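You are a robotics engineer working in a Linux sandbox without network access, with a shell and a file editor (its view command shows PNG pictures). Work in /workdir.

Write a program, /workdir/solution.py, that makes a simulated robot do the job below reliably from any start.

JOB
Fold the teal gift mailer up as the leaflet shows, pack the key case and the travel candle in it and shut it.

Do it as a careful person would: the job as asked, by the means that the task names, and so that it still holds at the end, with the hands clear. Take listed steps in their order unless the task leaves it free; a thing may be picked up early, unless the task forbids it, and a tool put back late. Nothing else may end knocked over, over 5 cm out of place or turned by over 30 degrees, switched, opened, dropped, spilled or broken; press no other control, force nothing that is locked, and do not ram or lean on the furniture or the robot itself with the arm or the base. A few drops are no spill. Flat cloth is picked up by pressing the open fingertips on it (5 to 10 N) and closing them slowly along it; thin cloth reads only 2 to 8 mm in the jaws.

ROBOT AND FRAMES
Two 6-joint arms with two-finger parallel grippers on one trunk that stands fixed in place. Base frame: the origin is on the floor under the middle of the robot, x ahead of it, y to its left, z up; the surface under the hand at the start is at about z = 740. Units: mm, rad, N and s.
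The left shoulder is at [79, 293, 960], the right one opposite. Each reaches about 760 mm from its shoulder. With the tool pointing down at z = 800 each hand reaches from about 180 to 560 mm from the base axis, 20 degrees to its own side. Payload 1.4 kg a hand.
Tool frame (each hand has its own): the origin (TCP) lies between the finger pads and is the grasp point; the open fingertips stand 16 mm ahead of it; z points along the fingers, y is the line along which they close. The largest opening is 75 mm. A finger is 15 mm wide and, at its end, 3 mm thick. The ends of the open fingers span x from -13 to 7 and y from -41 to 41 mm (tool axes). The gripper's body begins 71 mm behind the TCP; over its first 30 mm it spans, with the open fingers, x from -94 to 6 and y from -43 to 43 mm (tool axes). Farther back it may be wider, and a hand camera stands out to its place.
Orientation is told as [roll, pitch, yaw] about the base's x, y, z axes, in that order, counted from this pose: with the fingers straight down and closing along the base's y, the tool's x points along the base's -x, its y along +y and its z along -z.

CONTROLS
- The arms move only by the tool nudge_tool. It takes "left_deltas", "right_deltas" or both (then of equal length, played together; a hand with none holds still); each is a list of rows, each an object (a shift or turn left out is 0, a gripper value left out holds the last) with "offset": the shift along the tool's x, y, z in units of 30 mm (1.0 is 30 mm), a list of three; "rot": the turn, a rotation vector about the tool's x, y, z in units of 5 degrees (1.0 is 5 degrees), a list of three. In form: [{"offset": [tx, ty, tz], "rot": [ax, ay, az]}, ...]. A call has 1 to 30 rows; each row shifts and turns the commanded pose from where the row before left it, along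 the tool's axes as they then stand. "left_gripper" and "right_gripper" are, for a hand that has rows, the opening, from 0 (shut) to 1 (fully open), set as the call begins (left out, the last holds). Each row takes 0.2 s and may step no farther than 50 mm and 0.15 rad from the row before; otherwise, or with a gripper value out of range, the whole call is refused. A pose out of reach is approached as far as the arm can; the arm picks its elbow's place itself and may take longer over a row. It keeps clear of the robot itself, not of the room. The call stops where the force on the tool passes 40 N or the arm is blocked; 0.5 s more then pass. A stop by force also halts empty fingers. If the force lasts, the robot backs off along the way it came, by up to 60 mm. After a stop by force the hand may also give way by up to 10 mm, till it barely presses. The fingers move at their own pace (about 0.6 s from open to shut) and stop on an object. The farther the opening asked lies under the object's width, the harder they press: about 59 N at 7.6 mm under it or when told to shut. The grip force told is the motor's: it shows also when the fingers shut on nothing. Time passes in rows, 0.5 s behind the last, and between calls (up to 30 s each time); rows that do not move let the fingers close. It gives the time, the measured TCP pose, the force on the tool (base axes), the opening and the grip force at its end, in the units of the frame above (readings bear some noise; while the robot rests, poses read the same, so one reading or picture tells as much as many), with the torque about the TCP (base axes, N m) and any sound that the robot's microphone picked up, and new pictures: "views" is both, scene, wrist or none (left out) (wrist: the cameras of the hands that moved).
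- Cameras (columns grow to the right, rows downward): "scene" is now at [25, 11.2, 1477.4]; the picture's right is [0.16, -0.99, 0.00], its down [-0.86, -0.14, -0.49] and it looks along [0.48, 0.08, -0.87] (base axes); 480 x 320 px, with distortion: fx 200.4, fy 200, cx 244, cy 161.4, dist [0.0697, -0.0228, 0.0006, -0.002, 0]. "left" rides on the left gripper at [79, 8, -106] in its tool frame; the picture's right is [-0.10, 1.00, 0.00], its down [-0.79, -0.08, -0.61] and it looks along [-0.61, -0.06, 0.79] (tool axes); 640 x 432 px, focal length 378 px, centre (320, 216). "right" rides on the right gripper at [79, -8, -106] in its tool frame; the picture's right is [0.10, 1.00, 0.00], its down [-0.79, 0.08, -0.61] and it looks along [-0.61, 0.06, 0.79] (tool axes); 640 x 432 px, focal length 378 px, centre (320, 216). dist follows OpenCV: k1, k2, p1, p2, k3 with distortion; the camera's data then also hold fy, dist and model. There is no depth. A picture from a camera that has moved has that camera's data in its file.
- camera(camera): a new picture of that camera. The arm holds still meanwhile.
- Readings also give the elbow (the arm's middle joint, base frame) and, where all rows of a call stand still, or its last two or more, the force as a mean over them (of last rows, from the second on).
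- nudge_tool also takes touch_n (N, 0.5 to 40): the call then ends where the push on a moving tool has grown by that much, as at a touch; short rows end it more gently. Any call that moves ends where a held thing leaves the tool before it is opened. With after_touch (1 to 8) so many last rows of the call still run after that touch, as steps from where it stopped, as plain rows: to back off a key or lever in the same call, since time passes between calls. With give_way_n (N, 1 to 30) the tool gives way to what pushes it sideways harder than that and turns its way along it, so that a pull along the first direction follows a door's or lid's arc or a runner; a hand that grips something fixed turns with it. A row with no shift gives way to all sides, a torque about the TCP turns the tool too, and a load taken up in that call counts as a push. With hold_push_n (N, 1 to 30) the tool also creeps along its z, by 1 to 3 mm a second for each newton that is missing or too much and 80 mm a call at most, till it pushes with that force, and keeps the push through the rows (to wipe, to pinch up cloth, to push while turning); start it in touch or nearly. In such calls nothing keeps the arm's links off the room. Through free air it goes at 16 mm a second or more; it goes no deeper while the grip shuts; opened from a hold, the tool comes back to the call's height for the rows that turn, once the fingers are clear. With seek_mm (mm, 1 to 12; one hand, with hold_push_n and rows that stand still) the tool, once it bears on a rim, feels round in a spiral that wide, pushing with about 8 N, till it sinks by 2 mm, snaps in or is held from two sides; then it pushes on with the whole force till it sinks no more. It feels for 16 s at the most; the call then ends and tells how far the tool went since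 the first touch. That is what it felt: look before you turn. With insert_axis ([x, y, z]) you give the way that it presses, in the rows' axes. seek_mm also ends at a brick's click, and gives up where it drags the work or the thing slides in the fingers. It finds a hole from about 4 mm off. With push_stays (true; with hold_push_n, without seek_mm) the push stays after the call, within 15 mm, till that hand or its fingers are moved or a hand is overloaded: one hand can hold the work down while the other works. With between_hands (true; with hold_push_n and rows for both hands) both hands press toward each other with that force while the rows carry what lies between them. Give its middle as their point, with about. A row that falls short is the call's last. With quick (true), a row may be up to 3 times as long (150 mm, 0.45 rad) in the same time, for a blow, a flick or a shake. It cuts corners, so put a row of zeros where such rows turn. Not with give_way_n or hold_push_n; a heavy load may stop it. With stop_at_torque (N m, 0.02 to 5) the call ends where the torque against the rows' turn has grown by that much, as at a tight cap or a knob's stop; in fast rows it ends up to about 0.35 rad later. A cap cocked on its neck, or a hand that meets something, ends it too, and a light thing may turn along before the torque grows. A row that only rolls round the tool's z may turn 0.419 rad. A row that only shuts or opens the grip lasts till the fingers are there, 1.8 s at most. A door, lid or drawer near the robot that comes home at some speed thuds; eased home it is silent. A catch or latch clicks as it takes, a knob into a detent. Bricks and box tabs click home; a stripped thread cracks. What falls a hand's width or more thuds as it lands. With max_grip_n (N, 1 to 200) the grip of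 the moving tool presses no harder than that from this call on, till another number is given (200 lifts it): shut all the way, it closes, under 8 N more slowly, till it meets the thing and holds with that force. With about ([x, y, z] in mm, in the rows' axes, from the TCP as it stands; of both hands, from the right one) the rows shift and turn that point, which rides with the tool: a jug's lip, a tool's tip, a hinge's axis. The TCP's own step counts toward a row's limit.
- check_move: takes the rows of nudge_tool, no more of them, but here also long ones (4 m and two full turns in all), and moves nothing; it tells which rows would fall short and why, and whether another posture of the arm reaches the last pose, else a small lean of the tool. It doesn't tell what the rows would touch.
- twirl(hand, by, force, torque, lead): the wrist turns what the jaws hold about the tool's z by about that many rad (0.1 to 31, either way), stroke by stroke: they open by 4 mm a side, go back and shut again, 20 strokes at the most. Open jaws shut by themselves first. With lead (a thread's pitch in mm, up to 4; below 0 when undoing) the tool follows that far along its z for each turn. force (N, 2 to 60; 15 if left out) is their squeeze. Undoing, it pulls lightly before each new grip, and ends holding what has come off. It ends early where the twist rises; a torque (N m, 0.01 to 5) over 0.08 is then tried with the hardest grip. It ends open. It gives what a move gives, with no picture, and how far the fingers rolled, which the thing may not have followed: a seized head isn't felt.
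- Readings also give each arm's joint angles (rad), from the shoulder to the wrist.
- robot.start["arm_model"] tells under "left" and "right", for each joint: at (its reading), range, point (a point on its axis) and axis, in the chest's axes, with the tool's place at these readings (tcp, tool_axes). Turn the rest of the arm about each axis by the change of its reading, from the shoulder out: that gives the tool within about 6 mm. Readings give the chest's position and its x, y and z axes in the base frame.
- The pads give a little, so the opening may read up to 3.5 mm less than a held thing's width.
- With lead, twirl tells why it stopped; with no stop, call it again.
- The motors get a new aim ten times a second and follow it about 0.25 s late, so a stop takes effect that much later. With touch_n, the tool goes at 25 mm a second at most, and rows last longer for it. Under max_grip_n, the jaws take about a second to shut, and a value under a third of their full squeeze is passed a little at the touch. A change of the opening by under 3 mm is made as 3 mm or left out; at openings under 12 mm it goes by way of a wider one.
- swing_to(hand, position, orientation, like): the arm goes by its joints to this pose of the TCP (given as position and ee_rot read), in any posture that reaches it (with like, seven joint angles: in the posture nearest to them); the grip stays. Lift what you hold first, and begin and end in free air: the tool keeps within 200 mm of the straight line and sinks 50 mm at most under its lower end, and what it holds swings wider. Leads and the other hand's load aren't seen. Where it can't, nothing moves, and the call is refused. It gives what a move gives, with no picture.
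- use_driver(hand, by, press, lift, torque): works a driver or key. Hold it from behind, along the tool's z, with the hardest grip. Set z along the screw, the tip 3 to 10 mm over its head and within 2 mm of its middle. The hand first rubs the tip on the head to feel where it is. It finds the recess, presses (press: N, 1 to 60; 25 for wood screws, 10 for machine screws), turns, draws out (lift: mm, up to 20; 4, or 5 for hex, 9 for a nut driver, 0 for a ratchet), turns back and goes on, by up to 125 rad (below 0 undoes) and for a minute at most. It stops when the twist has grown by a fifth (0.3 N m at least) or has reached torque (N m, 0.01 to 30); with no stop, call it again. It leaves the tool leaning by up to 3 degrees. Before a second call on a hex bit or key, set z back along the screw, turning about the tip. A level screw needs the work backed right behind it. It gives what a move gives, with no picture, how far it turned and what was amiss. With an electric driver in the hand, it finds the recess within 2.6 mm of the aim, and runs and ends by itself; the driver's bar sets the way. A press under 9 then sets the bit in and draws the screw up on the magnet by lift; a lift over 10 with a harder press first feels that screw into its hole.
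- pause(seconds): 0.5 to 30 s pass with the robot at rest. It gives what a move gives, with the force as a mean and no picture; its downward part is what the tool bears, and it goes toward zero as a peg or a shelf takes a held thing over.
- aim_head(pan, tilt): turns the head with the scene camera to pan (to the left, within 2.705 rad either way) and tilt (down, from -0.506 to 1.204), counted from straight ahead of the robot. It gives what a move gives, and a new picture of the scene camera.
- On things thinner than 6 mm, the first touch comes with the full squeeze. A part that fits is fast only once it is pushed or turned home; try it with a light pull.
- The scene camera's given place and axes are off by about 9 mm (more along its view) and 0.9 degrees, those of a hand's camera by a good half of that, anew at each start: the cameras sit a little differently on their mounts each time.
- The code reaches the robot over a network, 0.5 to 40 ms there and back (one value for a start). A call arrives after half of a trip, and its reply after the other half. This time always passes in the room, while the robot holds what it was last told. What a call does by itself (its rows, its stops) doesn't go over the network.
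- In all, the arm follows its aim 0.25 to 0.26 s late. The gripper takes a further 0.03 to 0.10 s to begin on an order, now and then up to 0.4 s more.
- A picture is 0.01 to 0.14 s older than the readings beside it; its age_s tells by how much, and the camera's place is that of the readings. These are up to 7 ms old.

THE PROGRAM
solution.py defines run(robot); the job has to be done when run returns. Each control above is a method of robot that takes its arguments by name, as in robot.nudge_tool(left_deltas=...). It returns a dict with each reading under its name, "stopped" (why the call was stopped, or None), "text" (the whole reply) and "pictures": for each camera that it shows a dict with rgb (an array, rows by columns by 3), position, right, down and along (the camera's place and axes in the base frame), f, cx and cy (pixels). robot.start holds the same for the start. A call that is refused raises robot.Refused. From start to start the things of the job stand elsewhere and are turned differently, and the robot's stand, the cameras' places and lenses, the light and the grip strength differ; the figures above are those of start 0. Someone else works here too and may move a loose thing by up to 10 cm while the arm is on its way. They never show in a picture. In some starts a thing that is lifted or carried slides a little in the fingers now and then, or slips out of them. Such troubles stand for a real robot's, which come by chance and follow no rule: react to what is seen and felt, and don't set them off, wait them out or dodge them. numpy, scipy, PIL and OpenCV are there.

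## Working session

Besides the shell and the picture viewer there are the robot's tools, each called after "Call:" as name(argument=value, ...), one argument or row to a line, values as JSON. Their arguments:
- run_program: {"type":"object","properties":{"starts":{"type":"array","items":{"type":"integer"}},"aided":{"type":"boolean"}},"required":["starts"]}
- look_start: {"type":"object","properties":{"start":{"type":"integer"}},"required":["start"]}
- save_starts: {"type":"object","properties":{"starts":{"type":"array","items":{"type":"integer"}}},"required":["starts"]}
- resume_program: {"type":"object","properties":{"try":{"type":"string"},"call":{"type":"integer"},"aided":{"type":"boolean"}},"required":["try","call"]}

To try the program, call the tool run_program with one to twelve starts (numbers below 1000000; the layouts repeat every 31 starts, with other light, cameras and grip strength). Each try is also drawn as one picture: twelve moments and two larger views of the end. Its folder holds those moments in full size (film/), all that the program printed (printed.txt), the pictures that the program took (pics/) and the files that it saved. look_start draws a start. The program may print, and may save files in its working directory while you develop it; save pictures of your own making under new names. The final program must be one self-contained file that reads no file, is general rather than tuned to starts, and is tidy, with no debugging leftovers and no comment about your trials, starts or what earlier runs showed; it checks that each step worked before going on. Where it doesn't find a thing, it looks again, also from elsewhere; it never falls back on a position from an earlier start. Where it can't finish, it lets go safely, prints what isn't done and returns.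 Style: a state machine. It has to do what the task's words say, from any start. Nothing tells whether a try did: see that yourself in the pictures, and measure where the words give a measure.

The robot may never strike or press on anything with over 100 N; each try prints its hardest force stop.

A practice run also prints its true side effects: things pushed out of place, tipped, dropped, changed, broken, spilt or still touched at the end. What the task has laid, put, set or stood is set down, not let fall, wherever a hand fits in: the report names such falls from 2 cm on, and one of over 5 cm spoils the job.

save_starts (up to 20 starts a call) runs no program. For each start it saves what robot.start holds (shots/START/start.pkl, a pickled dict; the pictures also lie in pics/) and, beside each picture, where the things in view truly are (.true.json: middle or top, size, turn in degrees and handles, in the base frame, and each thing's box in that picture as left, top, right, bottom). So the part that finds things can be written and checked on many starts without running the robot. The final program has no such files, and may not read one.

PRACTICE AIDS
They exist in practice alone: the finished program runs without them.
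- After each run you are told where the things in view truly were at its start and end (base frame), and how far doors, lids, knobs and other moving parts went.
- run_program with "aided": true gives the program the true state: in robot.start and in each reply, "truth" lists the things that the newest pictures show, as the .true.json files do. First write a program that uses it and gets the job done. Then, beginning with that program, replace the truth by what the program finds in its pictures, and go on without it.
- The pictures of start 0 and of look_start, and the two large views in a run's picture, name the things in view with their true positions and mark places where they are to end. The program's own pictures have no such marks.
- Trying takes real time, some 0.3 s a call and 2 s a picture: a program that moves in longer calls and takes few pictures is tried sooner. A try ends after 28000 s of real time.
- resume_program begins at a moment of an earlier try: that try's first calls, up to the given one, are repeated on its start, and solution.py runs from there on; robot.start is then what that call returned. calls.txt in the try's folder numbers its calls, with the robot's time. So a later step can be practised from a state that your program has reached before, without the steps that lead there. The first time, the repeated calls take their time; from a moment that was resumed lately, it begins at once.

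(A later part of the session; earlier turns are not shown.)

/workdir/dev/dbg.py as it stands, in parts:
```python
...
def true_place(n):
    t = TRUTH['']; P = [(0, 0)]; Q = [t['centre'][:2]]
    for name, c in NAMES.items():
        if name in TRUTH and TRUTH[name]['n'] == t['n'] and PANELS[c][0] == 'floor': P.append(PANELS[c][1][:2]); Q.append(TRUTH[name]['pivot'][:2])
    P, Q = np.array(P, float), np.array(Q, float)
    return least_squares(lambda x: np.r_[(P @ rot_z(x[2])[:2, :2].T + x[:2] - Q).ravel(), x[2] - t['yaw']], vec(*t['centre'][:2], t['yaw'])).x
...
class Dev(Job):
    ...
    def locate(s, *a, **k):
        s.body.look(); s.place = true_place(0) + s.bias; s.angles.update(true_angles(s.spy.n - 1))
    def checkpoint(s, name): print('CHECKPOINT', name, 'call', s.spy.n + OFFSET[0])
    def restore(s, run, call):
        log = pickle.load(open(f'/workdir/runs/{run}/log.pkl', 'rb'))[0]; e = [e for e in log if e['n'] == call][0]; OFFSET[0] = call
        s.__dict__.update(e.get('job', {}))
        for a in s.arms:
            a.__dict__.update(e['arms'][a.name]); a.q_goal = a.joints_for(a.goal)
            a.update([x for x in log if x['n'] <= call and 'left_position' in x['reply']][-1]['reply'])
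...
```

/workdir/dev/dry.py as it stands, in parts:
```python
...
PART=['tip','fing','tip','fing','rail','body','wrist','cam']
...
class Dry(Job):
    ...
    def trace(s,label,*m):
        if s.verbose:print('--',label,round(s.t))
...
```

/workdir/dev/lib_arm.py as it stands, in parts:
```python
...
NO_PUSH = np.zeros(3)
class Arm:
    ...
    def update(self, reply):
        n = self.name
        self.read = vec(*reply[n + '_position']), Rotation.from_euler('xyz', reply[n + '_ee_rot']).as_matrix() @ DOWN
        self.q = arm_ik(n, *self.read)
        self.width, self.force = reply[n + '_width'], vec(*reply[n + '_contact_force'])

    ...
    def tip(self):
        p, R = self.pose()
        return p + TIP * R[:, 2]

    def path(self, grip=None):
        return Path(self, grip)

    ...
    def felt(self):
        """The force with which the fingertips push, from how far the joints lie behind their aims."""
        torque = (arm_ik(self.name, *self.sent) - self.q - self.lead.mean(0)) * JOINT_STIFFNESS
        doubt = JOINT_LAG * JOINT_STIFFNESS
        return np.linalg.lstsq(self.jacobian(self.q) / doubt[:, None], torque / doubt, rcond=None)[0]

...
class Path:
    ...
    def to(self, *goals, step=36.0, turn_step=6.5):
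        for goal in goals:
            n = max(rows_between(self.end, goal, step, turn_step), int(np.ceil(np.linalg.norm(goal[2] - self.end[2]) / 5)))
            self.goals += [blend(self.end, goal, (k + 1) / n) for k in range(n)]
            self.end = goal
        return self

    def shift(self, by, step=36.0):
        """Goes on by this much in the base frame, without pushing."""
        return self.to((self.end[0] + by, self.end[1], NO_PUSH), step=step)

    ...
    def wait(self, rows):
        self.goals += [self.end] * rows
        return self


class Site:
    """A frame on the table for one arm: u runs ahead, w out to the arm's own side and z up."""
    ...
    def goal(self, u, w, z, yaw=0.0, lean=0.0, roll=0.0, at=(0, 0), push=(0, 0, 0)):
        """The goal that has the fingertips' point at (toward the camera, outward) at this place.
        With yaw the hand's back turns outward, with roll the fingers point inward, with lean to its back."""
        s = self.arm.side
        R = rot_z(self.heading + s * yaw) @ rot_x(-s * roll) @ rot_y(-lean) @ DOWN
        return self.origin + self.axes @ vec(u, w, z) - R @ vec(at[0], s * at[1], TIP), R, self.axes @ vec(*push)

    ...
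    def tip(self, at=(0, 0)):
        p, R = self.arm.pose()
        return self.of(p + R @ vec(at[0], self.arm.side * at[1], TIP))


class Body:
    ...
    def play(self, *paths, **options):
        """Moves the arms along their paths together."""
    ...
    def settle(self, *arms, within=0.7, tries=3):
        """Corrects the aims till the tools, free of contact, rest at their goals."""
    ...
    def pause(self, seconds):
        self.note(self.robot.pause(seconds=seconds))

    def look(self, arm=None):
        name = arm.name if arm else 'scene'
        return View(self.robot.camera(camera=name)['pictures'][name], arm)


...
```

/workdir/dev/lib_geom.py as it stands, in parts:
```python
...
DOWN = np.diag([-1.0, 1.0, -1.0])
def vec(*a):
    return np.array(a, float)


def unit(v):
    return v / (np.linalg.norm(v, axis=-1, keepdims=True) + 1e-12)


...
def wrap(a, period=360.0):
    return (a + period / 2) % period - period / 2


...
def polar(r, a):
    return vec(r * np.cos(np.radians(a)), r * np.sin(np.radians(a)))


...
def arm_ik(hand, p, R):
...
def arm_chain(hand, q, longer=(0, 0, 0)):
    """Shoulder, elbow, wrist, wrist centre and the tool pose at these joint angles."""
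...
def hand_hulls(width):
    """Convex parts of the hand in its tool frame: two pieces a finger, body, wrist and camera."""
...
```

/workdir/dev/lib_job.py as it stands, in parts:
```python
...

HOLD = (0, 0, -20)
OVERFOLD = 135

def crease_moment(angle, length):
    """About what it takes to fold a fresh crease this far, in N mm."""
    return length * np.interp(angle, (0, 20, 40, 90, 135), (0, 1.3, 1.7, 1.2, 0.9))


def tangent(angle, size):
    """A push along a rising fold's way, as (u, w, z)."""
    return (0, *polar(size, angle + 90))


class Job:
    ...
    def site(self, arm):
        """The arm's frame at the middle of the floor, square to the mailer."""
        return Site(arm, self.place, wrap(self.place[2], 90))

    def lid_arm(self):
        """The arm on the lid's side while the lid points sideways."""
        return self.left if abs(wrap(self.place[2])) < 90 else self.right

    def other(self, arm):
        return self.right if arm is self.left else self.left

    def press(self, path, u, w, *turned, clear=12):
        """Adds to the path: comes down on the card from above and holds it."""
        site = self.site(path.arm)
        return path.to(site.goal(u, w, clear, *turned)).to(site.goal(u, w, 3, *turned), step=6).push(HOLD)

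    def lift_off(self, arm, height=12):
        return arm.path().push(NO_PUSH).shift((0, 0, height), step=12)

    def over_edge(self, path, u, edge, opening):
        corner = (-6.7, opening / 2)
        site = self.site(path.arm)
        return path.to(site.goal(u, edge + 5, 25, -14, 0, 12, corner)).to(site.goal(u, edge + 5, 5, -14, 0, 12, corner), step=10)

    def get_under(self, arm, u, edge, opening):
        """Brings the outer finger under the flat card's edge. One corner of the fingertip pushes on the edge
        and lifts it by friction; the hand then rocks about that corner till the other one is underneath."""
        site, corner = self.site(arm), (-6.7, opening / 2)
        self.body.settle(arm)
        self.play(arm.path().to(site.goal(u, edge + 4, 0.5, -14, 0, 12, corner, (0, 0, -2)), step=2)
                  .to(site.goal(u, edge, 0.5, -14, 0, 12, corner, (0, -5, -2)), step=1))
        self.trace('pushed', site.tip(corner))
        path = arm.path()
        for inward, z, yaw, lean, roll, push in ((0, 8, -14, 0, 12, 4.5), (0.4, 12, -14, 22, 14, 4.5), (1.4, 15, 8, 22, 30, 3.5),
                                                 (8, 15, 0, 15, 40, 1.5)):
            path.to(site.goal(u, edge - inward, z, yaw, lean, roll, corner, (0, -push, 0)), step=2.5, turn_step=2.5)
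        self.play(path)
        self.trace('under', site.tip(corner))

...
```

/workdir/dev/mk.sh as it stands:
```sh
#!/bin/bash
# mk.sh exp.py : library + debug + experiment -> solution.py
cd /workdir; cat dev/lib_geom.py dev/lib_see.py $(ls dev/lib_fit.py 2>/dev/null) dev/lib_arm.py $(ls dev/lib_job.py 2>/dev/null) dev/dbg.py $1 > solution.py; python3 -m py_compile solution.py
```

Call:
resume_program(
  try="runs/034_start29",
  call=31,
  aided=true,
)

```text
start 29: the program ran to its end; ended at 64 s after 16 calls; force stops 0; side effects: gift back is still touched; picture: runs/035_start29/film.png
truly, at the start (base frame, mm): teal gift mailer middle [440.0, 5.0, 741.0], turned 9.0 degrees; key case middle [272.0, 291.0, 748.0], turned 137.0 degrees; teal gift mailer inside top [440.0, 9.0, 743.0], turned 9.0 degrees; travel candle middle [431.0, -344.0, 749.0], turned -137.0 degrees; teal gift mailer left lid wing middle [318.0, 149.0, 741.0], turned to 0.0 degrees (shut 90.0, open 0.0); teal gift mailer lid middle [416.0, 164.0, 741.0], turned to -0.0 degrees (shut 90.0, open 0.0); teal gift mailer left front ear middle [346.0, -90.0, 741.0], turned to -0.0 degrees (shut 90.0, open 0.0); teal gift mailer tuck flap middle [404.0, 238.0, 741.0], turned to -0.0 degrees (shut 90.0, open 0.0); teal gift mailer left back ear middle [322.0, 67.0, 741.0], turned to 0.0 degrees (shut 90.0, open 0.0); teal gift mailer back wall middle [428.0, 85.0, 741.0], turned to -0.0 degrees (shut 90.0, open 0.0); teal gift mailer front wall middle [452.0, -75.0, 741.0], turned to 0.0 degrees (shut 90.0, open 0.0); teal gift mailer left outer wall middle [324.0, -13.0, 741.0], turned to -0.0 degrees (shut 90.0, open 0.0); teal gift mailer left wall top middle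 [291.0, -18.0, 741.0], turned to -0.0 degrees (shut 90.0, open 0.0); teal gift mailer right lid wing middle [513.0, 179.0, 741.0], turned to 0.0 degrees (shut 90.0, open 0.0); teal gift mailer left inner wall middle [259.0, -23.0, 741.0], turned to -0.0 degrees (shut 90.0, open 0.0); teal gift mailer right back ear middle [534.0, 100.0, 741.0], turned to 0.0 degrees (shut 90.0, open 0.0)
truly, at the end (base frame, mm): teal gift mailer middle [440.0, 5.0, 742.0], turned 9.0 degrees; key case middle [272.0, 291.0, 748.0], turned 137.0 degrees; teal gift mailer inside top [440.0, 9.0, 743.0], turned 9.0 degrees; travel candle middle [431.0, -344.0, 749.0], turned -137.0 degrees; teal gift mailer back wall middle [428.0, 85.0, 741.0], turned to -0.0 degrees (shut 90.0, open 0.0); teal gift mailer left back ear middle [322.0, 67.0, 742.0], turned to 0.1 degrees (shut 90.0, open 0.0); teal gift mailer front wall middle [452.0, -75.0, 742.0], turned to 1.2 degrees (shut 90.0, open 0.0); teal gift mailer left front ear middle [346.0, -90.0, 742.0], turned to 0.0 degrees (shut 90.0, open 0.0); teal gift mailer lid middle [416.0, 164.0, 741.0], turned to 0.0 degrees (shut 90.0, open 0.0); teal gift mailer left lid wing middle [318.0, 149.0, 742.0], turned to 0.1 degrees (shut 90.0, open 0.0); teal gift mailer left outer wall middle [324.0, -13.0, 742.0], turned to 0.6 degrees (shut 90.0, open 0.0); teal gift mailer left wall top middle [291.0, -18.0, 742.0], turned to -0.0 degrees (shut 90.0, open 0.0); teal gift mailer right back ear middle [534.0, 100.0, 742.0], turned to 0.0 degrees (shut 90.0, open 0.0); teal gift mailer tuck flap middle [404.0, 238.0, 742.0], turned to -0.0 degrees (shut 90.0, open 0.0); teal gift mailer right lid wing middle [513.0, 179.0, 742.0], turned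 to 0.0 degrees (shut 90.0, open 0.0); teal gift mailer left inner wall middle [260.0, -23.0, 743.0], turned to -0.0 degrees (shut 90.0, open 0.0)
truly, parts that move: teal gift mailer left lid wing turns from 90 (shut) to 0 (open) degrees: 0 at the start, 0 to 0.1 on the way, 0.1 at the end; teal gift mailer lid turns from 90 (shut) to 0 (open) degrees: -0 at the start, -0 to -0 on the way, 0 at the end; teal gift mailer left front ear turns from 90 (shut) to 0 (open) degrees: -0 at the start, -0 to -0 on the way, 0 at the end; teal gift mailer tuck flap turns from 90 (shut) to 0 (open) degrees: -0 at the start, -0 to -0 on the way, -0 at the end; teal gift mailer left back ear turns from 90 (shut) to 0 (open) degrees: 0 at the start, 0 to 0.1 on the way, 0.1 at the end; teal gift mailer back wall turns from 90 (shut) to 0 (open) degrees: -0 at the start, -0 to 2.8 on the way, -0 at the end; teal gift mailer front wall turns from 90 (shut) to 0 (open) degrees: 0 at the start, 0 to 1.2 on the way, 1.2 at the end; teal gift mailer left outer wall turns from 90 (shut) to 0 (open) degrees: -0 at the start, -0 to 0.6 on the way, 0.6 at the end
38 51s over [-42.1 115.7   5.1] [118.9   5.1] [-0.1 -0.1  0.7] -0.0 -0.0 742.0 [-46.6  86.9   0.8]  | [440.    5.1   8.8] 
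39 52s down [-41.7 115.2   0.6] [118.4   0.5] [-0.8 -0.6 -4. ] -0.0 -0.0 742.0 [-46.6  86.8   0.8]  | [440.    5.1   8.8] 
40 54s pushed [-42.3 108.2   0.8] [111.4   0.7] [-0.7 -4.8 -4. ] -0.0 -0.0 742.0 [-46.6  86.9   0.8]  | [440.    5.1   8.8] 
41 55s (4, -14, 0) [-42.  108.3   2.6] [111.4   2.6] [ 0.1 -4.   0.9] 0.7 -0.0 743.0 [-46.6  86.9   0.8]  | [440.    5.1   8.8] 1
42 56s (8, -14, 0) [-41.8 108.1   5.8] [111.3   5.8] [ 0.1 -3.8  1.5] 1.7 0.1 746.0 [-46.6  86.9   0.8] ba=2 | [440.    5.1   8.8] 2
43 57s (10, -14, 11) [-42.8 107.    9.8] [109.6   7.4] [ 0.3 -3.8  1.6] 2.8 0.7 748.0 [-46.6  86.9   0.8] ba=3 | [440.    5.1   8.8] 3
44 59s (12, -14, 22) [-42.8  94.7  15.6] [96.6 10.7] [ 0.1 -1.3  0.8] -0.0 1.2 742.0 [-46.6  86.8   0.8]  | [440.    5.1   8.8] 
45 61s (13.5, -3, 22) [-40.7  90.9  20.5] [89.7 15.9] [-0.5  0.3  1.4] -0.0 1.2 742.0 [-46.6  86.9   0.8]  | [440.    5.1   8.8] 
46 62s (15, 8, 22) [-42.8  93.6  21.6] [89.6 17.5] [-0.3  0.4  2. ] -0.0 1.2 742.0 [-46.6  86.9   0.8]  | [440.    5.1   8.8] 
47 64s (15, 0, 15) [-41.8  97.5  16.6] [95.3 13.9] [-1.1  0.8  1.4] -0.0 1.2 742.0 [-46.6  86.9   0.8]  | [440.    5.1   8.8]
```

```bash
cd /workdir
cat > dev/x.py <<'E'
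def experiment(j):
    j.restore('034_start29', 31); j.bias = vec(3.6, 0.5, 0.2); j.locate()
    holder = j.lid_arm(); arm = j.other(holder); site, u, opening, edge = j.site(arm), -42, 50, 110; corner = (-6.7, opening / 2)
    def rep(n): print(j.spy.n + 31, n, site.tip(corner), site.tip((6.5, opening / 2))[1:], arm.felt() @ site.axes, [TRUTH[k]['now'] for k in ('lid', 'back wall', 'front wall')], TRUTH['front wall']['centre'][2], true_place(0))
    for k, (hw, P) in enumerate(((135, 8), (85, 9), (135, 6), (135, 11))):
        print('hold', hw, 'push', P)
        j.play(j.press(j.lift_off(holder) if k else holder.path(0), u, hw, 0, 14, 10).push((0, 0, -25)), j.over_edge(arm.path(opening), u, 110, opening))
        j.body.settle(arm)
        if k == 0: j.body.look()
        j.play(arm.path().to(site.goal(u, edge + 4, 0.5, -14, 0, 12, corner, (0, 0, -2)), step=2).to(site.goal(u, edge, 0.5, -14, 0, 12, corner, (0, -4, -3)), step=1).push(site.axes @ (0, -P, -3))); rep('pushed')
        for inward, z, yaw, lean, roll, push in ((0, 10, -14, 0, 12, 1), (0.4, 13, -14, 11, 13, 1), (0.6, 15, -14, 22, 14, 1), (1.4, 16, 8, 22, 30, 0.7), (8, 16, 0, 15, 40, 0.2)):
            j.play(arm.path().to(site.goal(u, edge - inward, z, yaw, lean, roll, corner, (0, -push * P, 0)), step=2.5, turn_step=3)); rep((z, yaw, lean))
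        j.play(arm.path().to(site.goal(u, edge + 12, 10, 0, 10, 20, corner), step=10).shift((0, 0, 20)).to(site.goal(u, edge - 8, 20, 0, 10, 20, corner), site.goal(u, edge - 8, 3, 0, 10, 20, corner, (0, 0, -4)), step=10).push(NO_PUSH).shift((0, 0, 20))); rep('flat')
E
dev/mk.sh dev/x.py
```

```text
(no output)
```

Call:
resume_program(
  try="runs/034_start29",
  call=31,
  aided=true,
)

```text
start 29: the program ran to its end; ended at 122 s after 46 calls; force stops 0; side effects: gift lid is still touched; picture: runs/036_start29/film.png
truly, at the start (base frame, mm): teal gift mailer middle [440.0, 5.0, 741.0], turned 9.0 degrees; key case middle [272.0, 291.0, 748.0], turned 137.0 degrees; teal gift mailer inside top [440.0, 9.0, 743.0], turned 9.0 degrees; travel candle middle [431.0, -344.0, 749.0], turned -137.0 degrees; teal gift mailer left lid wing middle [318.0, 149.0, 741.0], turned to 0.0 degrees (shut 90.0, open 0.0); teal gift mailer lid middle [416.0, 164.0, 741.0], turned to -0.0 degrees (shut 90.0, open 0.0); teal gift mailer left front ear middle [346.0, -90.0, 741.0], turned to -0.0 degrees (shut 90.0, open 0.0); teal gift mailer tuck flap middle [404.0, 238.0, 741.0], turned to -0.0 degrees (shut 90.0, open 0.0); teal gift mailer left back ear middle [322.0, 67.0, 741.0], turned to 0.0 degrees (shut 90.0, open 0.0); teal gift mailer back wall middle [428.0, 85.0, 741.0], turned to -0.0 degrees (shut 90.0, open 0.0); teal gift mailer front wall middle [452.0, -75.0, 741.0], turned to 0.0 degrees (shut 90.0, open 0.0); teal gift mailer left outer wall middle [324.0, -13.0, 741.0], turned to -0.0 degrees (shut 90.0, open 0.0); teal gift mailer left wall top middle [291.0, -18.0, 741.0], turned to -0.0 degrees (shut 90.0, open 0.0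); teal gift mailer right lid wing middle [513.0, 179.0, 741.0], turned to 0.0 degrees (shut 90.0, open 0.0); teal gift mailer left inner wall middle [259.0, -23.0, 741.0], turned to -0.0 degrees (shut 90.0, open 0.0); teal gift mailer right back ear middle [534.0, 100.0, 741.0], turned to 0.0 degrees (shut 90.0, open 0.0)
truly, at the end (base frame, mm): teal gift mailer middle [440.0, 5.0, 742.0], turned 9.0 degrees; key case middle [272.0, 291.0, 748.0], turned 137.0 degrees; teal gift mailer inside top [440.0, 9.0, 743.0], turned 9.0 degrees; travel candle middle [431.0, -344.0, 749.0], turned -137.0 degrees; teal gift mailer lid middle [416.0, 164.0, 741.0], turned to 0.1 degrees (shut 90.0, open 0.0); teal gift mailer left lid wing middle [318.0, 149.0, 742.0], turned to 0.3 degrees (shut 90.0, open 0.0); teal gift mailer front wall middle [452.0, -74.0, 742.0], turned to -0.2 degrees (shut 90.0, open 0.0); teal gift mailer left front ear middle [346.0, -90.0, 742.0], turned to 0.1 degrees (shut 90.0, open 0.0); teal gift mailer back wall middle [428.0, 86.0, 742.0], turned to -0.1 degrees (shut 90.0, open 0.0); teal gift mailer left back ear middle [322.0, 68.0, 742.0], turned to 0.2 degrees (shut 90.0, open 0.0); teal gift mailer tuck flap middle [404.0, 239.0, 742.0], turned to 0.0 degrees (shut 90.0, open 0.0); teal gift mailer left outer wall middle [324.0, -13.0, 742.0], turned to 0.3 degrees (shut 90.0, open 0.0); teal gift mailer left wall top middle [291.0, -18.0, 742.0], turned to -0.0 degrees (shut 90.0, open 0.0); teal gift mailer right lid wing middle [513.0, 179.0, 742.0], turned to 0.1 degrees (shut 90.0, open 0.0); teal gift mailer left inner wall middle [259.0, -23.0, 742.0], turned to -0.0 degrees (shut 90.0, open 0.0); teal gift mailer right back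 ear middle [534.0, 100.0, 742.0], turned to 0.0 degrees (shut 90.0, open 0.0)
truly, parts that move: teal gift mailer left lid wing turns from 90 (shut) to 0 (open) degrees: 0 at the start, 0 to 0.3 on the way, 0.3 at the end; teal gift mailer lid turns from 90 (shut) to 0 (open) degrees: -0 at the start, -0 to 7.7 on the way, 0.1 at the end; teal gift mailer left front ear turns from 90 (shut) to 0 (open) degrees: -0 at the start, -0 to 0.1 on the way, 0.1 at the end; teal gift mailer tuck flap turns from 90 (shut) to 0 (open) degrees: -0 at the start, -0 to -0 on the way, 0 at the end; teal gift mailer left back ear turns from 90 (shut) to 0 (open) degrees: 0 at the start, 0 to 0.2 on the way, 0.2 at the end; teal gift mailer back wall turns from 90 (shut) to 0 (open) degrees: -0 at the start, -0.1 to 6.7 on the way, -0.1 at the end; teal gift mailer front wall turns from 90 (shut) to 0 (open) degrees: 0 at the start, -0.2 to 2.3 on the way, -0.2 at the end; teal gift mailer left outer wall turns from 90 (shut) to 0 (open) degrees: -0 at the start, -0 to 1.2 on the way, 0.3 at the end
42.9  99.4  17.2] [97.2 14.7] [-0.3 -0.8 -0.2] [4.6, 4.0, 1.2] 767.0 [440.    6.    9.1]
44 flat [-41.3 105.6  23.9] [104.8  21.6] [-0.2 -0.3  0.2] [0.1, -0.1, -0.1] 742.0 [440.    5.1   8.8]
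hold 85 push 9
49 pushed [-39.2 105.9   0.9] [109.    0.7] [-0.9 -8.3 -5.6] [0.1, 0.1, -0.1] 742.0 [440.    5.1   8.8]
50 (10, -14, 0) [-38.8 105.7   9.5] [108.7   9.3] [-0.2 -7.8  0.3] [0.1, 2.8, 0.5] 748.0 [440.    5.1   8.8]
51 (13, -14, 11) [-39.4 104.9  16.5] [107.4  14. ] [ 0.4 -8.5  0.5] [0.1, 4.8, 1.7] 753.0 [440.    5.4   8.9]
52 (15, -14, 22) [-40.2 104.1  19.1] [105.8  14.2] [ 0.2 -7.6  1.1] [0.1, 5.6, 2.2] 756.0 [440.    5.4   8.9]
53 (16, 8, 22) [-40.4 107.5  17.6] [103.5  13.3] [-0.2 -5.3  2.4] [0.1, 6.1, 2.2] 757.0 [440.    5.7   9. ]
54 (16, 0, 15) [-40.8 104.   15.3] [101.7  12.7] [-0.2 -1.7  0.8] [0.1, 6.7, 2.3] 758.0 [440.    5.7   9. ]
55 flat [-43.4 104.4  19.8] [103.6  17.5] [-0.7  0.6  2.4] [0.1, 0.0, -0.2] 742.0 [440.    5.1   8.8]
hold 135 push 6
60 pushed [-37.4 107.5   0.7] [110.6   0.4] [-0.8 -5.9 -4.6] [0.0, 0.0, -0.2] 742.0 [440.    5.1   8.8]
61 (10, -14, 0) [-37.  106.8   9.5] [110.    9.3] [-0.2 -5.3  1.3] [1.4, 1.3, -0.2] 749.0 [440.    5.1   8.8]
62 (13, -14, 11) [-38.  106.1  15.9] [108.7  13.3] [-0.1 -5.5  1.6] [2.2, 2.2, 0.1] 754.0 [440.    5.4   8.9]
63 (15, -14, 22) [-38.7 105.8  19. ] [107.5  14.1] [ 0.  -4.9  0.9] [2.8, 2.6, 0.3] 757.0 [440.    5.7   9. ]
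64 (16, 8, 22) [-39.1 108.4  19. ] [104.3  14.6] [-1.2 -2.8  3.2] [3.3, 2.8, 0.3] 759.0 [440.    5.7   9. ]
65 (16, 0, 15) [-39.6 104.4  16.1] [102.   13.3] [-1.2 -0.3  1.9] [3.5, 2.9, 0.3] 760.0 [440.    5.7   9. ]
66 flat [-42.4 104.7  21.4] [104.   19.2] [ 0.  -0.2  1.2] [0.2, -0.1, -0.1] 742.0 [440.    5.1   8.8]
hold 135 push 11
71 pushed [-36.7 105.    0.9] [108.    0.6] [ -0.7 -10.3  -5.1] [0.1, -0.1, -0.1] 742.0 [440.    5.1   8.8]
72 (10, -14, 0) [-36.5 104.8   9.8] [107.8   9.5] [-0.5 -9.5  2.1] [1.4, 1.3, -0.1] 749.0 [440.    5.4   8.9]
73 (13, -14, 11) [-37.4 104.   17.1] [106.5  14.4] [ -0.4 -10.    1.3] [2.0, 2.7, 0.3] 755.0 [440.    5.7   9. ]
74 (15, -14, 22) [-38.3 103.4  20.8] [105.1  15.8] [-0.2 -9.7  0.3] [2.5, 3.4, 0.6] 758.0 [440.    5.7   9. ]
75 (16, 8, 22) [-41.7  89.7  25. ] [85.7 20.8] [-0.8 -2.8  2.1] [7.7, 5.9, 1.8] 781.0 [439.8   7.4   8.8]
76 (16, 0, 15) [-43.6  96.7  17.7] [94.5 15.1] [-0.5 -0.2  0.7] [4.9, 4.2, 1.8] 768.0 [440.    6.1   8.8]
77 flat [-42.4 105.9  23.8] [105.1  21.7] [ 0.3 -0.7 -0.3] [0.1, -0.1, -0.2] 742.0 [440.    5.1   8.8]
```

```bash
cd /workdir
python3 - <<'E'
import re
p='/workdir/dev/lib_job.py';s=open(p).read()
a=s.index("    def get_under(");
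s=s[:a]+'''    def get_under(self, arm, u, edge, opening, push):
        """Brings the outer finger under the flat card's edge. One corner of the fingertip pushes on the edge
        and lifts it by friction; the hand then rocks about that corner till the other one is underneath."""
        site, corner = self.site(arm), (-6.7, opening / 2)
        self.body.settle(arm)
        path = arm.path().to(site.goal(u, edge + 4, 0.5, -14, 0, 12, corner, (0, 0, -2)), step=2)
        path.to(site.goal(u, edge, 0.5, -14, 0, 12, corner, (0, -4, -3)), step=1).push(site.axes @ (0, -push, -3)).wait(2)
        for inward, z, yaw, lean, roll, share in ((0, 10, -14, 0, 12, 1), (0.6, 14, -14, 22, 14, 1), (1.4, 16, 8, 22, 30, 0.7),
                                                  (10, 16, 0, 15, 40, 0.2)):
            path.to(site.goal(u, edge - inward, z, yaw, lean, roll, corner, (0, -push * share, 0)), step=2.5, turn_step=3)
        self.play(path)
        self.trace('under', site.tip(corner))

    # ------------------------------------------------------------ steps

    def raise_front(self):
        holder = self.lid_arm()
        arm = self.other(holder)
        site, u, opening = self.site(arm), -42, 30
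        self.play(self.press(holder.path(0), u, 135, 0, 14, 10, force=25), self.over_edge(arm.path(opening), u, 110, opening))
        self.get_under(arm, u, 110, opening, 8)

        def on_wall(angle, push=0.0):
            return site.goal(u, *(polar(46, angle) + (51.5, 1.3)), 0, 15, 42, (0, opening / 2), tangent(angle, push))

        self.play(self.press(self.lift_off(holder, 14), u, 35, 0, 14, 25, clear=17), arm.path().to(on_wall(8), step=3))
        self.trace('held')
        self.play(arm.path().to(*(on_wall(a, crease_moment(a, 170) / 46) for a in np.linspace(15, OVERFOLD, 16)), step=9))
        self.angles['front'] = 75
        self.trace('over', site.tip((0, opening / 2)))
        self.body.pause(10)
        self.play(arm.path().to(*(on_wall(a) for a in np.linspace(OVERFOLD - 10, 55, 8)), step=9).shift(site.axes @ (0, 15, 40)))
        self.trace('free')

    def raise_back(self):
        arm = self.lid_arm()
        holder = self.other(arm)
        site, hold, u, opening = self.site(arm), self.site(holder), -40, 40
        self.play(self.lift_off(arm, 30).to(site.goal(u, 262, 30, -14, 0, 12)), holder.path(0).shift((0, 0, 50)))
        self.play(self.press(holder.path().to(hold.goal(u, 5, 100, 0, 14, 10)), u, 5, 0, 14, 10),
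                  self.over_edge(arm.path(opening), u, 262.4, opening))
        self.get_under(arm, u, 262.4, opening, 6)

        def on_lid(angle, push=0.0):
            return site.goal(u, *(polar(192, angle) + (51.5, 1.3)), 0, 15, 45, (0, opening / 2), tangent(angle, push))

        self.play(arm.path().to(on_lid(4), step=4).to(*(on_lid(a, 1.0) for a in np.linspace(8, 75, 13)), step=24))
        self.trace('up')
        self.play(self.press(self.lift_off(holder, 25).to(hold.goal(-100, 0, 30, -45, 14, 0)), -136, 15, -90, 14, -25, force=15))
        self.trace('held')
        self.play(arm.path().to(*(on_lid(a, 1.0) for a in np.linspace(80, OVERFOLD + 8, 12)), step=24))
        self.angles['back'] = 73
        self.trace('over', site.tip((0, opening / 2)))
        self.body.pause(15)
        self.play(arm.path().to(*(on_lid(a) for a in np.linspace(OVERFOLD, 64, 12)), step=24).shift(site.axes @ (0, 10, 50)))
        self.trace('free')

    def face_front(self):
        """Takes the front wall between the fingers and turns the mailer till that wall faces the robot."""
        arm = self.lid_arm()
        holder, start = self.other(arm), self.place.copy()
        self.play(self.lift_off(holder, 25).to(self.site(holder).goal(-150, 60, 110, -60, 14, 0), Site(holder).goal(300, 330, 100, -20)))
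        site = self.site(arm)
        self.play(arm.path(40).to(site.goal(-50, 60, 245, 0, 35, 45), site.goal(-50, -58, 210, 0, 35, 30), site.goal(-30, -58, 80))
                  .to(site.goal(-30, -57, 28), step=14))
        self.play(arm.path(0).to(site.goal(-30, -51.5, 28), step=1.5), max_grip_n=20)
        self.trace('pinched', arm.width)
        end = vec(*FRONT_ON, start[2] + wrap(-90 - start[2]))
        self.play(arm.path().to(*(Site(arm, p, site.heading + p[2] - start[2]).goal(-30, -51.5, 30)
                                  for p in np.linspace(start, end, 19)[1:]), step=15))
        self.place = end
        self.play(arm.path(40).wait(2).shift((0, 0, 70), step=18), max_grip_n=200)
        self.trace('turned')

    def hold_floor(self, holder):
        site = self.site(holder)
        return self.press(holder.path(0).to(site.goal(-8, 35, 85, 0, 26, 18)), -8, 35, 0, 26, 18)

    def ear_point(self, wall, angle, radius=38.0, height=10.0, off=4.0):
        """A point off the outer face of the ear at this angle, as (u, w, z)."""
        s = 1 if wall == 'back' else -1
        along, across = polar(1, self.angles[wall]), polar(1, self.angles[wall] + 90)
        out, inward = polar(radius, angle) + polar(off, angle - 90)
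        u, z = (51.5, 1.3) + along * height + across * inward
        return s * u, 85 + out, z

    def fold_ears(self, arm):
        site = self.site(arm)
        for wall, stages in (('front', ((-18, 30, 30), (0, 30, 30), (45, 25, 30), (90, 18, 30), (OVERFOLD + 5, 15, 30))),
                             ('back', ((-18, 10, 45), (0, 10, 45), (45, 25, 45), (90, 35, 35), (OVERFOLD + 5, 35, 25)))):
            stages = np.array(stages, float)

            def on_ear(angle, push=0.0):
                lean, roll = (np.interp(angle, stages[:, 0], column) for column in stages[:, 1:].T)
                point = vec(*self.ear_point(wall, angle))
                return site.goal(*point, 0, lean, roll, push=push * unit(self.ear_point(wall, angle + 1) - point))

            start = on_ear(-18)
            self.play(arm.path(0).to((start[0] + site.axes @ (0, 45, 45), *start[1:])).to(start, step=16))
            self.play(arm.path().to(*(on_ear(a, crease_moment(a, 53) / 38) for a in np.linspace(-9, OVERFOLD + 5, 16)), step=9))
            self.trace(wall + ' ear over', site.tip())
            self.body.pause(5)
            self.angles[wall + ' ear', -arm.side] = 72
            self.play(arm.path().to(*(on_ear(a) for a in np.linspace(OVERFOLD - 5, 50, 7)), step=12).shift(site.axes @ (0, 40, 20)))
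            self.trace('free')

    def raise_side(self, arm):
        site, u, opening = self.site(arm), -26, 46
        self.play(self.over_edge(arm.path(opening), u, 210.4, opening))
        self.get_under(arm, u, 210.4, opening, 6)

        def on_flap(angle, finger, push=0.0, radius=106):
            return site.goal(u, *(polar(radius, angle) + (88.2, 1.3)), 0, 20, 38, (0, finger), tangent(angle, push))

        outer, inner = opening / 2, -opening / 2 - 2.5
        self.play(arm.path().to(on_flap(6, outer), step=4).to(*(on_flap(a, outer, 1.2) for a in np.linspace(12, 92, 11)), step=18))
        self.trace('upright')
        self.play(arm.path().to(*(on_flap(a, outer) for a in np.linspace(80, 35, 5)), step=24).shift(site.axes @ (0, 10, 25)))
        self.angles['outer', -arm.side] = 43
        self.trace('let go')
        self.play(arm.path().to(on_flap(45, inner, 0, 145), on_flap(25, inner, 0, 135)).to(on_flap(30, inner), step=15))
        self.angles['outer', -arm.side] = 90
        self.play(arm.path().to(*(on_flap(a, inner, 1.2) for a in np.linspace(38, 90, 7)), step=16))
        self.trace('upright')
        for angles in (np.linspace(100, 135, 5), np.linspace(145, 180, 5)):
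            self.play(arm.path().to(*(site.goal(-18, *(polar(np.interp(a, (90, 180), (46, 38)), a) + (83, 61)), 0, 22,
                                                np.interp(a, (90, 180), (38, 0)), (0, -opening / 2 - 1), tangent(a, 3.5)) for a in angles), step=8))
            self.trace('rolled', site.tip((0, -opening / 2)))
        self.play(arm.path().to(site.goal(-18, 92, 28, 0, 22, 0, (0, opening / 2), (0, 0, -3)), step=6))
        self.trace('down', site.tip((0, -opening / 2)))
        for opening, z in ((33, 24), (21, 22)):
            self.play(arm.path(opening).to(site.goal(-18, 91, z, 0, 22, 0, (0, opening / 2), (0, 0, -2)), step=3))
            self.trace('closing', site.tip((0, -opening / 2)), arm.width)
        self.play(arm.path(0).to(site.goal(-18, 85, 22, 0, 22, 0), step=1.5).wait(3), max_grip_n=25)
        self.trace('squeezed', site.tip(), arm.width)


FRONT_ON = (380, 0)
'''
s=s.replace("def press(self, path, u, w, *turned, clear=12):","def press(self, path, u, w, *turned, clear=12, force=20):").replace(".push(HOLD)",".push((0, 0, -force))").replace("HOLD = (0, 0, -20)\n","")
open(p,'w').write(s)
E
cat > /tmp/t.py <<'E'
exec(open('/workdir/dev/dry.py').read())
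j=Dry((445,5,9));j.verbose=False;j.raise_front();j.verbose=True;j.raise_back();j.face_front()
j.play(j.hold_floor(j.left));j.fold_ears(j.right);j.raise_side(j.right)
E
python3 /tmp/t.py
```

```text
   n=14 L | R
   n=14 R fr:rail 6@9 | L
   n=38 L
-- under 47
   n=16 L | HANDS 57@15 wr 295
-- up 51
   n=28 R fr:rail 6@0 | HANDS 31@12 wr 255
-- held 57
   n=12 L | HANDS 11@11 wr 196
-- over 60
   n=15 L tu:tip -4@10 | HANDS 15@0 wr 202
-- free 78
   n=20 R | HANDS 44@9 wr 346
   n=20 L JOINT3 -0.20@15
   n=4 L JOINT3 -0.20@0 fr:tip -1@0
-- pinched 88
   n=18 L JOINT3 0.06@0 fr:tip 6@0 li:cam 1@17 tu:cam 3@17 beL:tip 7@17 wL:cam -0@15 | HANDS 63@12 wr 282
   n=6 L fr:tip 4@0 | HANDS 64@3 wr 301
-- turned 94
   n=25 L
   n=12 R feR:tip -2@11
   n=16 R feR:fing -4@3 | HANDS 47@15 wr 243
-- front ear over 106
   n=9 R feR:fing -8@0 | HANDS 50@0 wr 249
-- free 114
   n=8 R low 19 beR:tip -2@7
   n=16 R low 21 feR:fing -1@13 beR:tip -3@1 | HANDS 42@15 wr 223
-- back ear over 120
   n=9 R feR:fing -1@1 beR:tip -4@2 | HANDS 44@0 wr 234
-- free 127
   n=10 R
   n=38 R
-- under 138
   n=14 R | HANDS 53@13 wr 286
-- upright 141
   n=6 R | HANDS 63@0 wr 307
-- let go 143
   n=7 R
   n=13 R iR:tip -0@12
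-- upright 148
   n=7 R tR:tip 6@6 iR:tip -3@1 | HANDS 54@6 wr 241
-- rolled 150
   n=5 R oR:tip 2@3 tR:tip 2@3 iR:rail -6@4 feR:tip 2@4 | HANDS 38@4 wr 175
-- rolled 151
   n=6 R oR:tip 2@0 tR:tip 2@0 iR:body -21@5 feR:fing -4@5 | HANDS 33@5 wr 164
-- down 153
   n=3 R oR:tip -2@0 tR:tip -2@0 iR:body -21@2 feR:fing -5@2 | HANDS 38@0 wr 166
-- closing 154
   n=3 R oR:tip -3@0 tR:fing -3@0 iR:body -21@2 feR:fing -6@1 | HANDS 44@0 wr 171
-- closing 155
   n=6 R oR:fing -6@0 tR:fing -8@0 iR:body -21@0 feR:fing -4@2 | HANDS 50@0 wr 176
-- squeezed 157
```

```bash
cd /workdir; python3 - <<'E'
p='/workdir/dev/lib_job.py';s=open(p).read()
s=s.replace("self.site(holder), -40, 40","self.site(holder), -25, 40").replace("-136, 15, -90, 14, -25, force=15","-138, 25, -90, 14, -33, force=14")
s=s.replace("(51.5, 1.3)), 0, 15, 45, (0, opening / 2), tangent(angle, push))","(51.5, 1.3)), 0, 10, 45, (0, opening / 2), tangent(angle, push))")
s=s.replace("site.goal(-30, -58, 80))","site.goal(-30, -58, 80, 0, 25))").replace("site.goal(-30, -57, 28)","site.goal(-30, -57, 28, 0, 25)").replace("site.goal(-30, -51.5, 28)","site.goal(-30, -51.5, 28, 0, 25)").replace(".goal(-30, -51.5, 30)",".goal(-30, -51.5, 30, 0, 25)")
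open(p,'w').write(s)
E
cat > /tmp/t.py <<'E'
exec(open('/workdir/dev/dry.py').read())
j=Dry((445,5,9));j.verbose=False;j.raise_front();j.verbose=True
tr=j.trace
def t(l,*a):
    tr(l)
    if l=='held': j.angles.update(back=138,lid=8)
    if l=='over': j.angles.update(back=75)
j.trace=t
j.raise_back();j.face_front()
E
python3 /tmp/t.py
cat > dev/x.py <<'E'
def experiment(j):
    j.restore('034_start29', 31); j.bias = vec(3.6, 0.5, 0.2); j.locate()
    j.raise_front(); j.locate(); j.checkpoint('front')
    j.raise_back(); j.locate(); j.checkpoint('back')
    j.face_front(); j.locate(); j.checkpoint('turned'); j.trace('now')
E
dev/mk.sh dev/x.py
```

```text
   n=14 L | R
   n=14 R fr:rail 6@9 | L
   n=38 L
-- under 47
   n=16 L | HANDS 62@15 wr 295
-- up 51
   n=29 R fr:rail 6@0 | HANDS 33@11 wr 263
-- held 57
   n=12 L tu:tip 0@11 | HANDS 40@11 wr 252
-- over 60
   n=15 L tu:tip -3@9 | HANDS 47@0 wr 258
-- free 78
   n=21 R | HANDS 50@9 wr 359
   n=17 L
   n=4 L fr:tip -1@0
-- pinched 88
   n=18 L fr:tip 6@0 li:body -14@17 tu:wrist -1@17 beL:fing 0@17 wL:body -20@17
   n=6 L fr:tip 4@0
-- turned 94
```

Call:
resume_program(
  try="runs/034_start29",
  call=31,
  aided=true,
)

```text
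start 29: the program ran to its end; ended at 106 s after 21 calls; force stops 0; side effects: gift is still touched; gift flap is still touched; picture: runs/037_start29/film.png
truly, at the start (base frame, mm): teal gift mailer middle [440.0, 5.0, 741.0], turned 9.0 degrees; key case middle [272.0, 291.0, 748.0], turned 137.0 degrees; teal gift mailer inside top [440.0, 9.0, 743.0], turned 9.0 degrees; travel candle middle [431.0, -344.0, 749.0], turned -137.0 degrees; teal gift mailer left lid wing middle [318.0, 149.0, 741.0], turned to 0.0 degrees (shut 90.0, open 0.0); teal gift mailer lid middle [416.0, 164.0, 741.0], turned to -0.0 degrees (shut 90.0, open 0.0); teal gift mailer left front ear middle [346.0, -90.0, 741.0], turned to -0.0 degrees (shut 90.0, open 0.0); teal gift mailer tuck flap middle [404.0, 238.0, 741.0], turned to -0.0 degrees (shut 90.0, open 0.0); teal gift mailer left back ear middle [322.0, 67.0, 741.0], turned to 0.0 degrees (shut 90.0, open 0.0); teal gift mailer back wall middle [428.0, 85.0, 741.0], turned to -0.0 degrees (shut 90.0, open 0.0); teal gift mailer front wall middle [452.0, -75.0, 741.0], turned to 0.0 degrees (shut 90.0, open 0.0); teal gift mailer left outer wall middle [324.0, -13.0, 741.0], turned to -0.0 degrees (shut 90.0, open 0.0); teal gift mailer left wall top middle [291.0, -18.0, 741.0], turned to -0.0 degrees (shut 90.0, open 0.0); teal gift mailer right lid wing middle [513.0, 179.0, 741.0], turned to 0.0 degrees (shut 90.0, open 0.0); teal gift mailer left inner wall middle [259.0, -23.0, 741.0], turned to -0.0 degrees (shut 90.0, open 0.0); teal gift mailer right back ear middle [534.0, 100.0, 741.0], turned to 0.0 degrees (shut 90.0, open 0.0)
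truly, at the end (base frame, mm): teal gift mailer middle [410.0, -26.0, 762.0], turned -2.0 degrees; key case middle [272.0, 291.0, 748.0], turned 137.0 degrees; teal gift mailer inside top [410.0, -23.0, 765.0], turned -2.0 degrees; teal gift mailer tuck flap middle [415.0, 105.0, 946.0], turned to 1.5 degrees (shut 90.0, open 0.0); teal gift mailer left outer wall middle [292.0, -21.0, 762.0], turned to 0.1 degrees (shut 90.0, open 0.0); teal gift mailer back wall middle [412.0, 36.0, 808.0], turned to 38.2 degrees (shut 90.0, open 0.0); teal gift mailer lid middle [414.0, 72.0, 878.0], turned to 2.5 degrees (shut 90.0, open 0.0); teal gift mailer left back ear middle [305.0, 39.0, 807.0], turned to 0.1 degrees (shut 90.0, open 0.0); teal gift mailer front wall middle [407.0, -90.0, 766.0], turned to 78.7 degrees (shut 90.0, open 0.0); teal gift mailer left front ear middle [300.0, -85.0, 765.0], turned to -0.1 degrees (shut 90.0, open 0.0); teal gift mailer left wall top middle [259.0, -20.0, 762.0], turned to -0.0 degrees (shut 90.0, open 0.0); teal gift mailer left lid wing middle [315.0, 76.0, 879.0], turned to 0.3 degrees (shut 90.0, open 0.0); teal gift mailer left inner wall middle [227.0, -19.0, 762.0], turned to -0.0 degrees (shut 90.0, open 0.0); teal gift mailer right lid wing middle [512.0, 68.0, 879.0], turned to 0.0 degrees (shut 90.0, open 0.0); teal gift mailer right back ear middle [519.0, 31.0, 807.0], turned to 0.0 degrees (shut 90.0, open 0.0); teal gift mailer right outer wall middle [528.0, -31.0, 762.0], turned to 0.1 degrees (shut 90.0, open 0.0)
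truly, parts that move: teal gift mailer left lid wing turns from 90 (shut) to 0 (open) degrees: 0 at the start, 0 to 0.3 on the way, 0.3 at the end; teal gift mailer lid turns from 90 (shut) to 0 (open) degrees: -0 at the start, -0 to 11.9 on the way, 2.5 at the end; teal gift mailer left front ear turns from 90 (shut) to 0 (open) degrees: -0 at the start, -0.1 to -0 on the way, -0.1 at the end; teal gift mailer tuck flap turns from 90 (shut) to 0 (open) degrees: -0 at the start, -0 to 3.7 on the way, 1.5 at the end; teal gift mailer left back ear turns from 90 (shut) to 0 (open) degrees: 0 at the start, 0 to 0.1 on the way, 0.1 at the end; teal gift mailer back wall turns from 90 (shut) to 0 (open) degrees: -0 at the start, -0 to 66.8 on the way, 38.2 at the end; teal gift mailer front wall turns from 90 (shut) to 0 (open) degrees: 0 at the start, 0 to 134.2 on the way, 78.7 at the end; teal gift mailer left outer wall turns from 90 (shut) to 0 (open) degrees: -0 at the start, -0 to 0.9 on the way, 0.1 at the end
38 60s under [-45.6  96.8  15.9] ba=4 li=5 | [440.    6.    9.1] 9
39 64s held fr=8 ba=3 | [440.4   5.2   8.7] 3
40 68s over [-44.5  30.   26.8] fr=133 | [440.4   5.2   8.7] 
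42 81s free fr=79 | [440.4   5.2   8.7] 
CHECKPOINT front call 43
50 98s under [-25.1 255.2  14.9] fr=79 ba=4 li=3 | [441.    4.4   8.9] 
51 102s up fr=79 ba=67 li=12 tu=4 | [441.    4.4   8.9] 
FAIL stopped: None ['right hand out of reach, approached as far as the arm can: row 14 (row 14: the arm would meet the other arm; short by 9.0 mm and 0.105 rad)']
```

```bash
cd /workdir; cat > /tmp/u.py <<'E'
exec(open('/workdir/dev/dry.py').read())
log=pickle.load(open('/workdir/runs/037_start29/log.pkl','rb'))[0]
e=log[-1];print(e['reply']['text'][:1500])
def pose(r,n):return vec(*r[n+'_position']),Rotation.from_euler('xyz',r[n+'_ee_rot']).as_matrix()@DOWN
L,R=pose(e['reply'],'left'),pose(e['reply'],'right')
from scipy.spatial.distance import cdist
def pts(h):
    c=ConvexHull(h);P=[]
    for s in c.simplices:
        for a in np.linspace(0,1,8):
            for b in np.linspace(0,1-a,8):P.append(a*h[s[0]]+b*h[s[1]]+(1-a-b)*h[s[2]])
    return np.array(P)
out=[]
for i,a in enumerate(hand_hulls(40)):
    for k,b in enumerate(hand_hulls(0)):
        out.append((cdist(pts(a)@L[1].T+L[0],pts(b)@R[1].T+R[0]).min(),PART[i],PART[k]))
print(sorted(out)[:6])
for n,P in(('left',L),('right',R)):print(n,*arm_chain(n,arm_ik(n,*P))[:4],P[0])
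E
python3 /tmp/u.py
```

```text
time: 105.6
left_position: [400.2, 92.5, 950.0]
left_ee_rot: [-0.784, -0.149, 0.262]
left_contact_force: [-3.2, 1.1, 0.0]
left_ft_torque: [0.01, 0.01, -0.03]
left_width: 39.9
left_grasp_force: 0.1
left_joint angles: [0.255, 0.187, 0.0, 1.963, 0.431, 0.976, 0.632]
left_elbow: [127.2, 283.0, 1219.0]
right_position: [361.0, -13.9, 786.1]
right_ee_rot: [0.032, -0.246, 0.728]
right_contact_force: [3.2, 3.3, -1.4]
right_ft_torque: [0.0, -0.01, -0.02]
right_width: 0.0
right_grasp_force: 40.6
right_joint angles: [0.747, 0.682, 0.0, 1.695, 0.518, 1.543, 0.019]
right_elbow: [197.0, -173.1, 1164.9]
right hand out of reach, approached as far as the arm can: row 14 (row 14: the arm would meet the other arm; short by 9.0 mm and 0.105 rad)
right joints allow a turn about the tool's z of: [2.094, 0.0]
chest position: [-0.0, 0.0, 960.0]
chest axes: [[1.0, 0.0, 0.0], [0.0, 1.0, 0.0], [0.0, 0.0, 1.0]]
head pan, tilt: [0.042, 1.11]
[(np.float64(41.2597031203058), 'tip', 'body'), (np.float64(44.726362299554886), 'tip', 'wrist'), (np.float64(47.799137750751534), 'tip', 'body'), (np.float64(59.02442897091743), 'fing', 'wrist'), (np.float64(61.0003964530123), 'tip', 'rail'), (np.float64(61.993790529227596), 'tip', 'wrist')]
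left [ 79.4 295.  960. ] [ 126.6  282.6 1219.4] [ 356.8  222.6 1135.6] [ 394.9  212.7 1073. ] [400.2  92.5 950. ]
right [  74.7 -286.4  960. ] [ 196.7 -173.4 1165. ] [ 352.9  -28.7 1029.8] [366.2 -16.4 958. ] [361.  -13.9 786.1]
```

View /workdir/runs/037_start29/film.png

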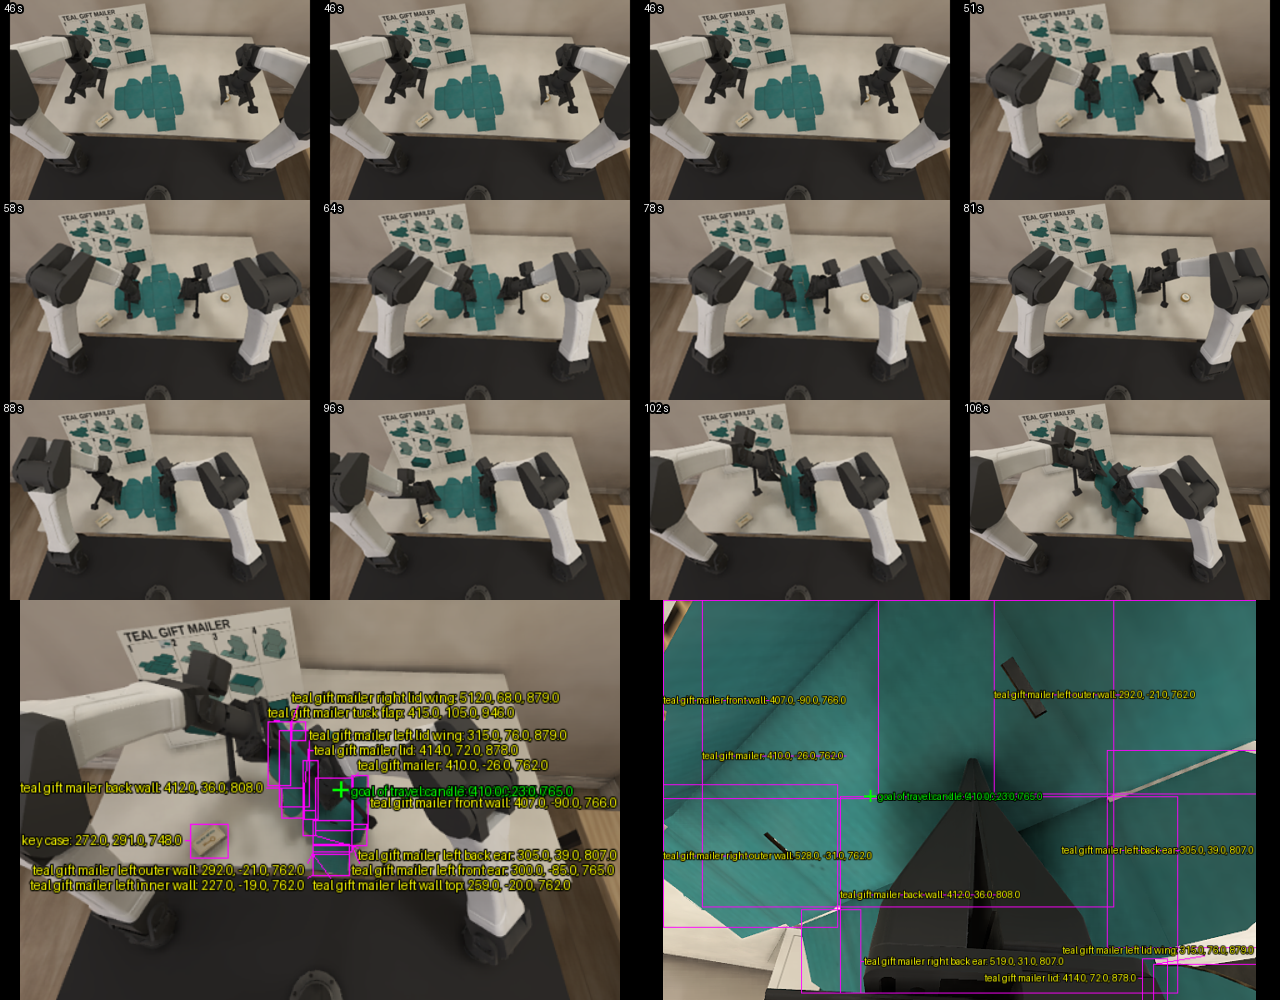

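```bash
cd /workdir
python3 - <<'E'
p='/workdir/dev/lib_job.py';s=open(p).read()
a=s.index("        def on_lid(");b=s.index("        self.angles['back'] = 73")
s=s[:a]+'''        def on_lid(angle, push=0.0):
            yaw = np.interp(angle, (80, 140), (0, -25))
            return site.goal(u, *(polar(192, angle) + (51.5, 1.3)), yaw, 10, 45, (0, opening / 2), tangent(angle, push))

        self.play(arm.path().to(on_lid(4), step=4).to(*(on_lid(a, 1.0) for a in np.linspace(8, 70, 12)), step=24)
                  .to(*(on_lid(a) for a in np.linspace(60, 25, 6)), step=30))
        self.trace('up')
        self.play(self.press(self.lift_off(holder, 25).to(hold.goal(-100, 0, 30, -45, 14, 0)), -163, 20, -90, 20, -15))
        self.trace('held')
        self.play(arm.path().to(*(on_lid(a, 1.0) for a in np.linspace(32, OVERFOLD + 8, 18)), step=24))
'''+s[b:]
s=s.replace("self.site(holder), -25, 40","self.site(holder), -30, 40").replace("goal(-150, 60, 110, -60, 14, 0)","goal(-170, 60, 110, -60, 14, 0)")
open(p,'w').write(s)
E
python3 /tmp/t.py
cat > dev/x.py <<'E'
def experiment(j):
    j.restore('037_start29', 43)
    j.raise_back(); j.locate(); j.checkpoint('back')
    j.face_front(); j.locate(); j.checkpoint('turned'); j.trace('now')
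E
dev/mk.sh dev/x.py
```

```text
   n=14 L | R
   n=14 R fr:rail 6@9 | L
   n=38 L
-- under 47
   n=22 L | HANDS 69@14 wr 306
-- up 52
   n=29 R fr:rail 6@0
-- held 58
   n=18 L tu:tip 0@17 | HANDS 49@17 wr 257
-- over 62
   n=15 L tu:tip -3@9 | HANDS 47@0 wr 261
-- free 81
   n=21 R | HANDS 53@9 wr 365
   n=17 L
   n=4 L fr:tip -1@0
-- pinched 91
   n=18 L fr:tip 6@0 li:body -14@17 tu:wrist -1@17 beL:fing 0@17 wL:body -20@17
   n=6 L fr:tip 4@0
-- turned 97
```

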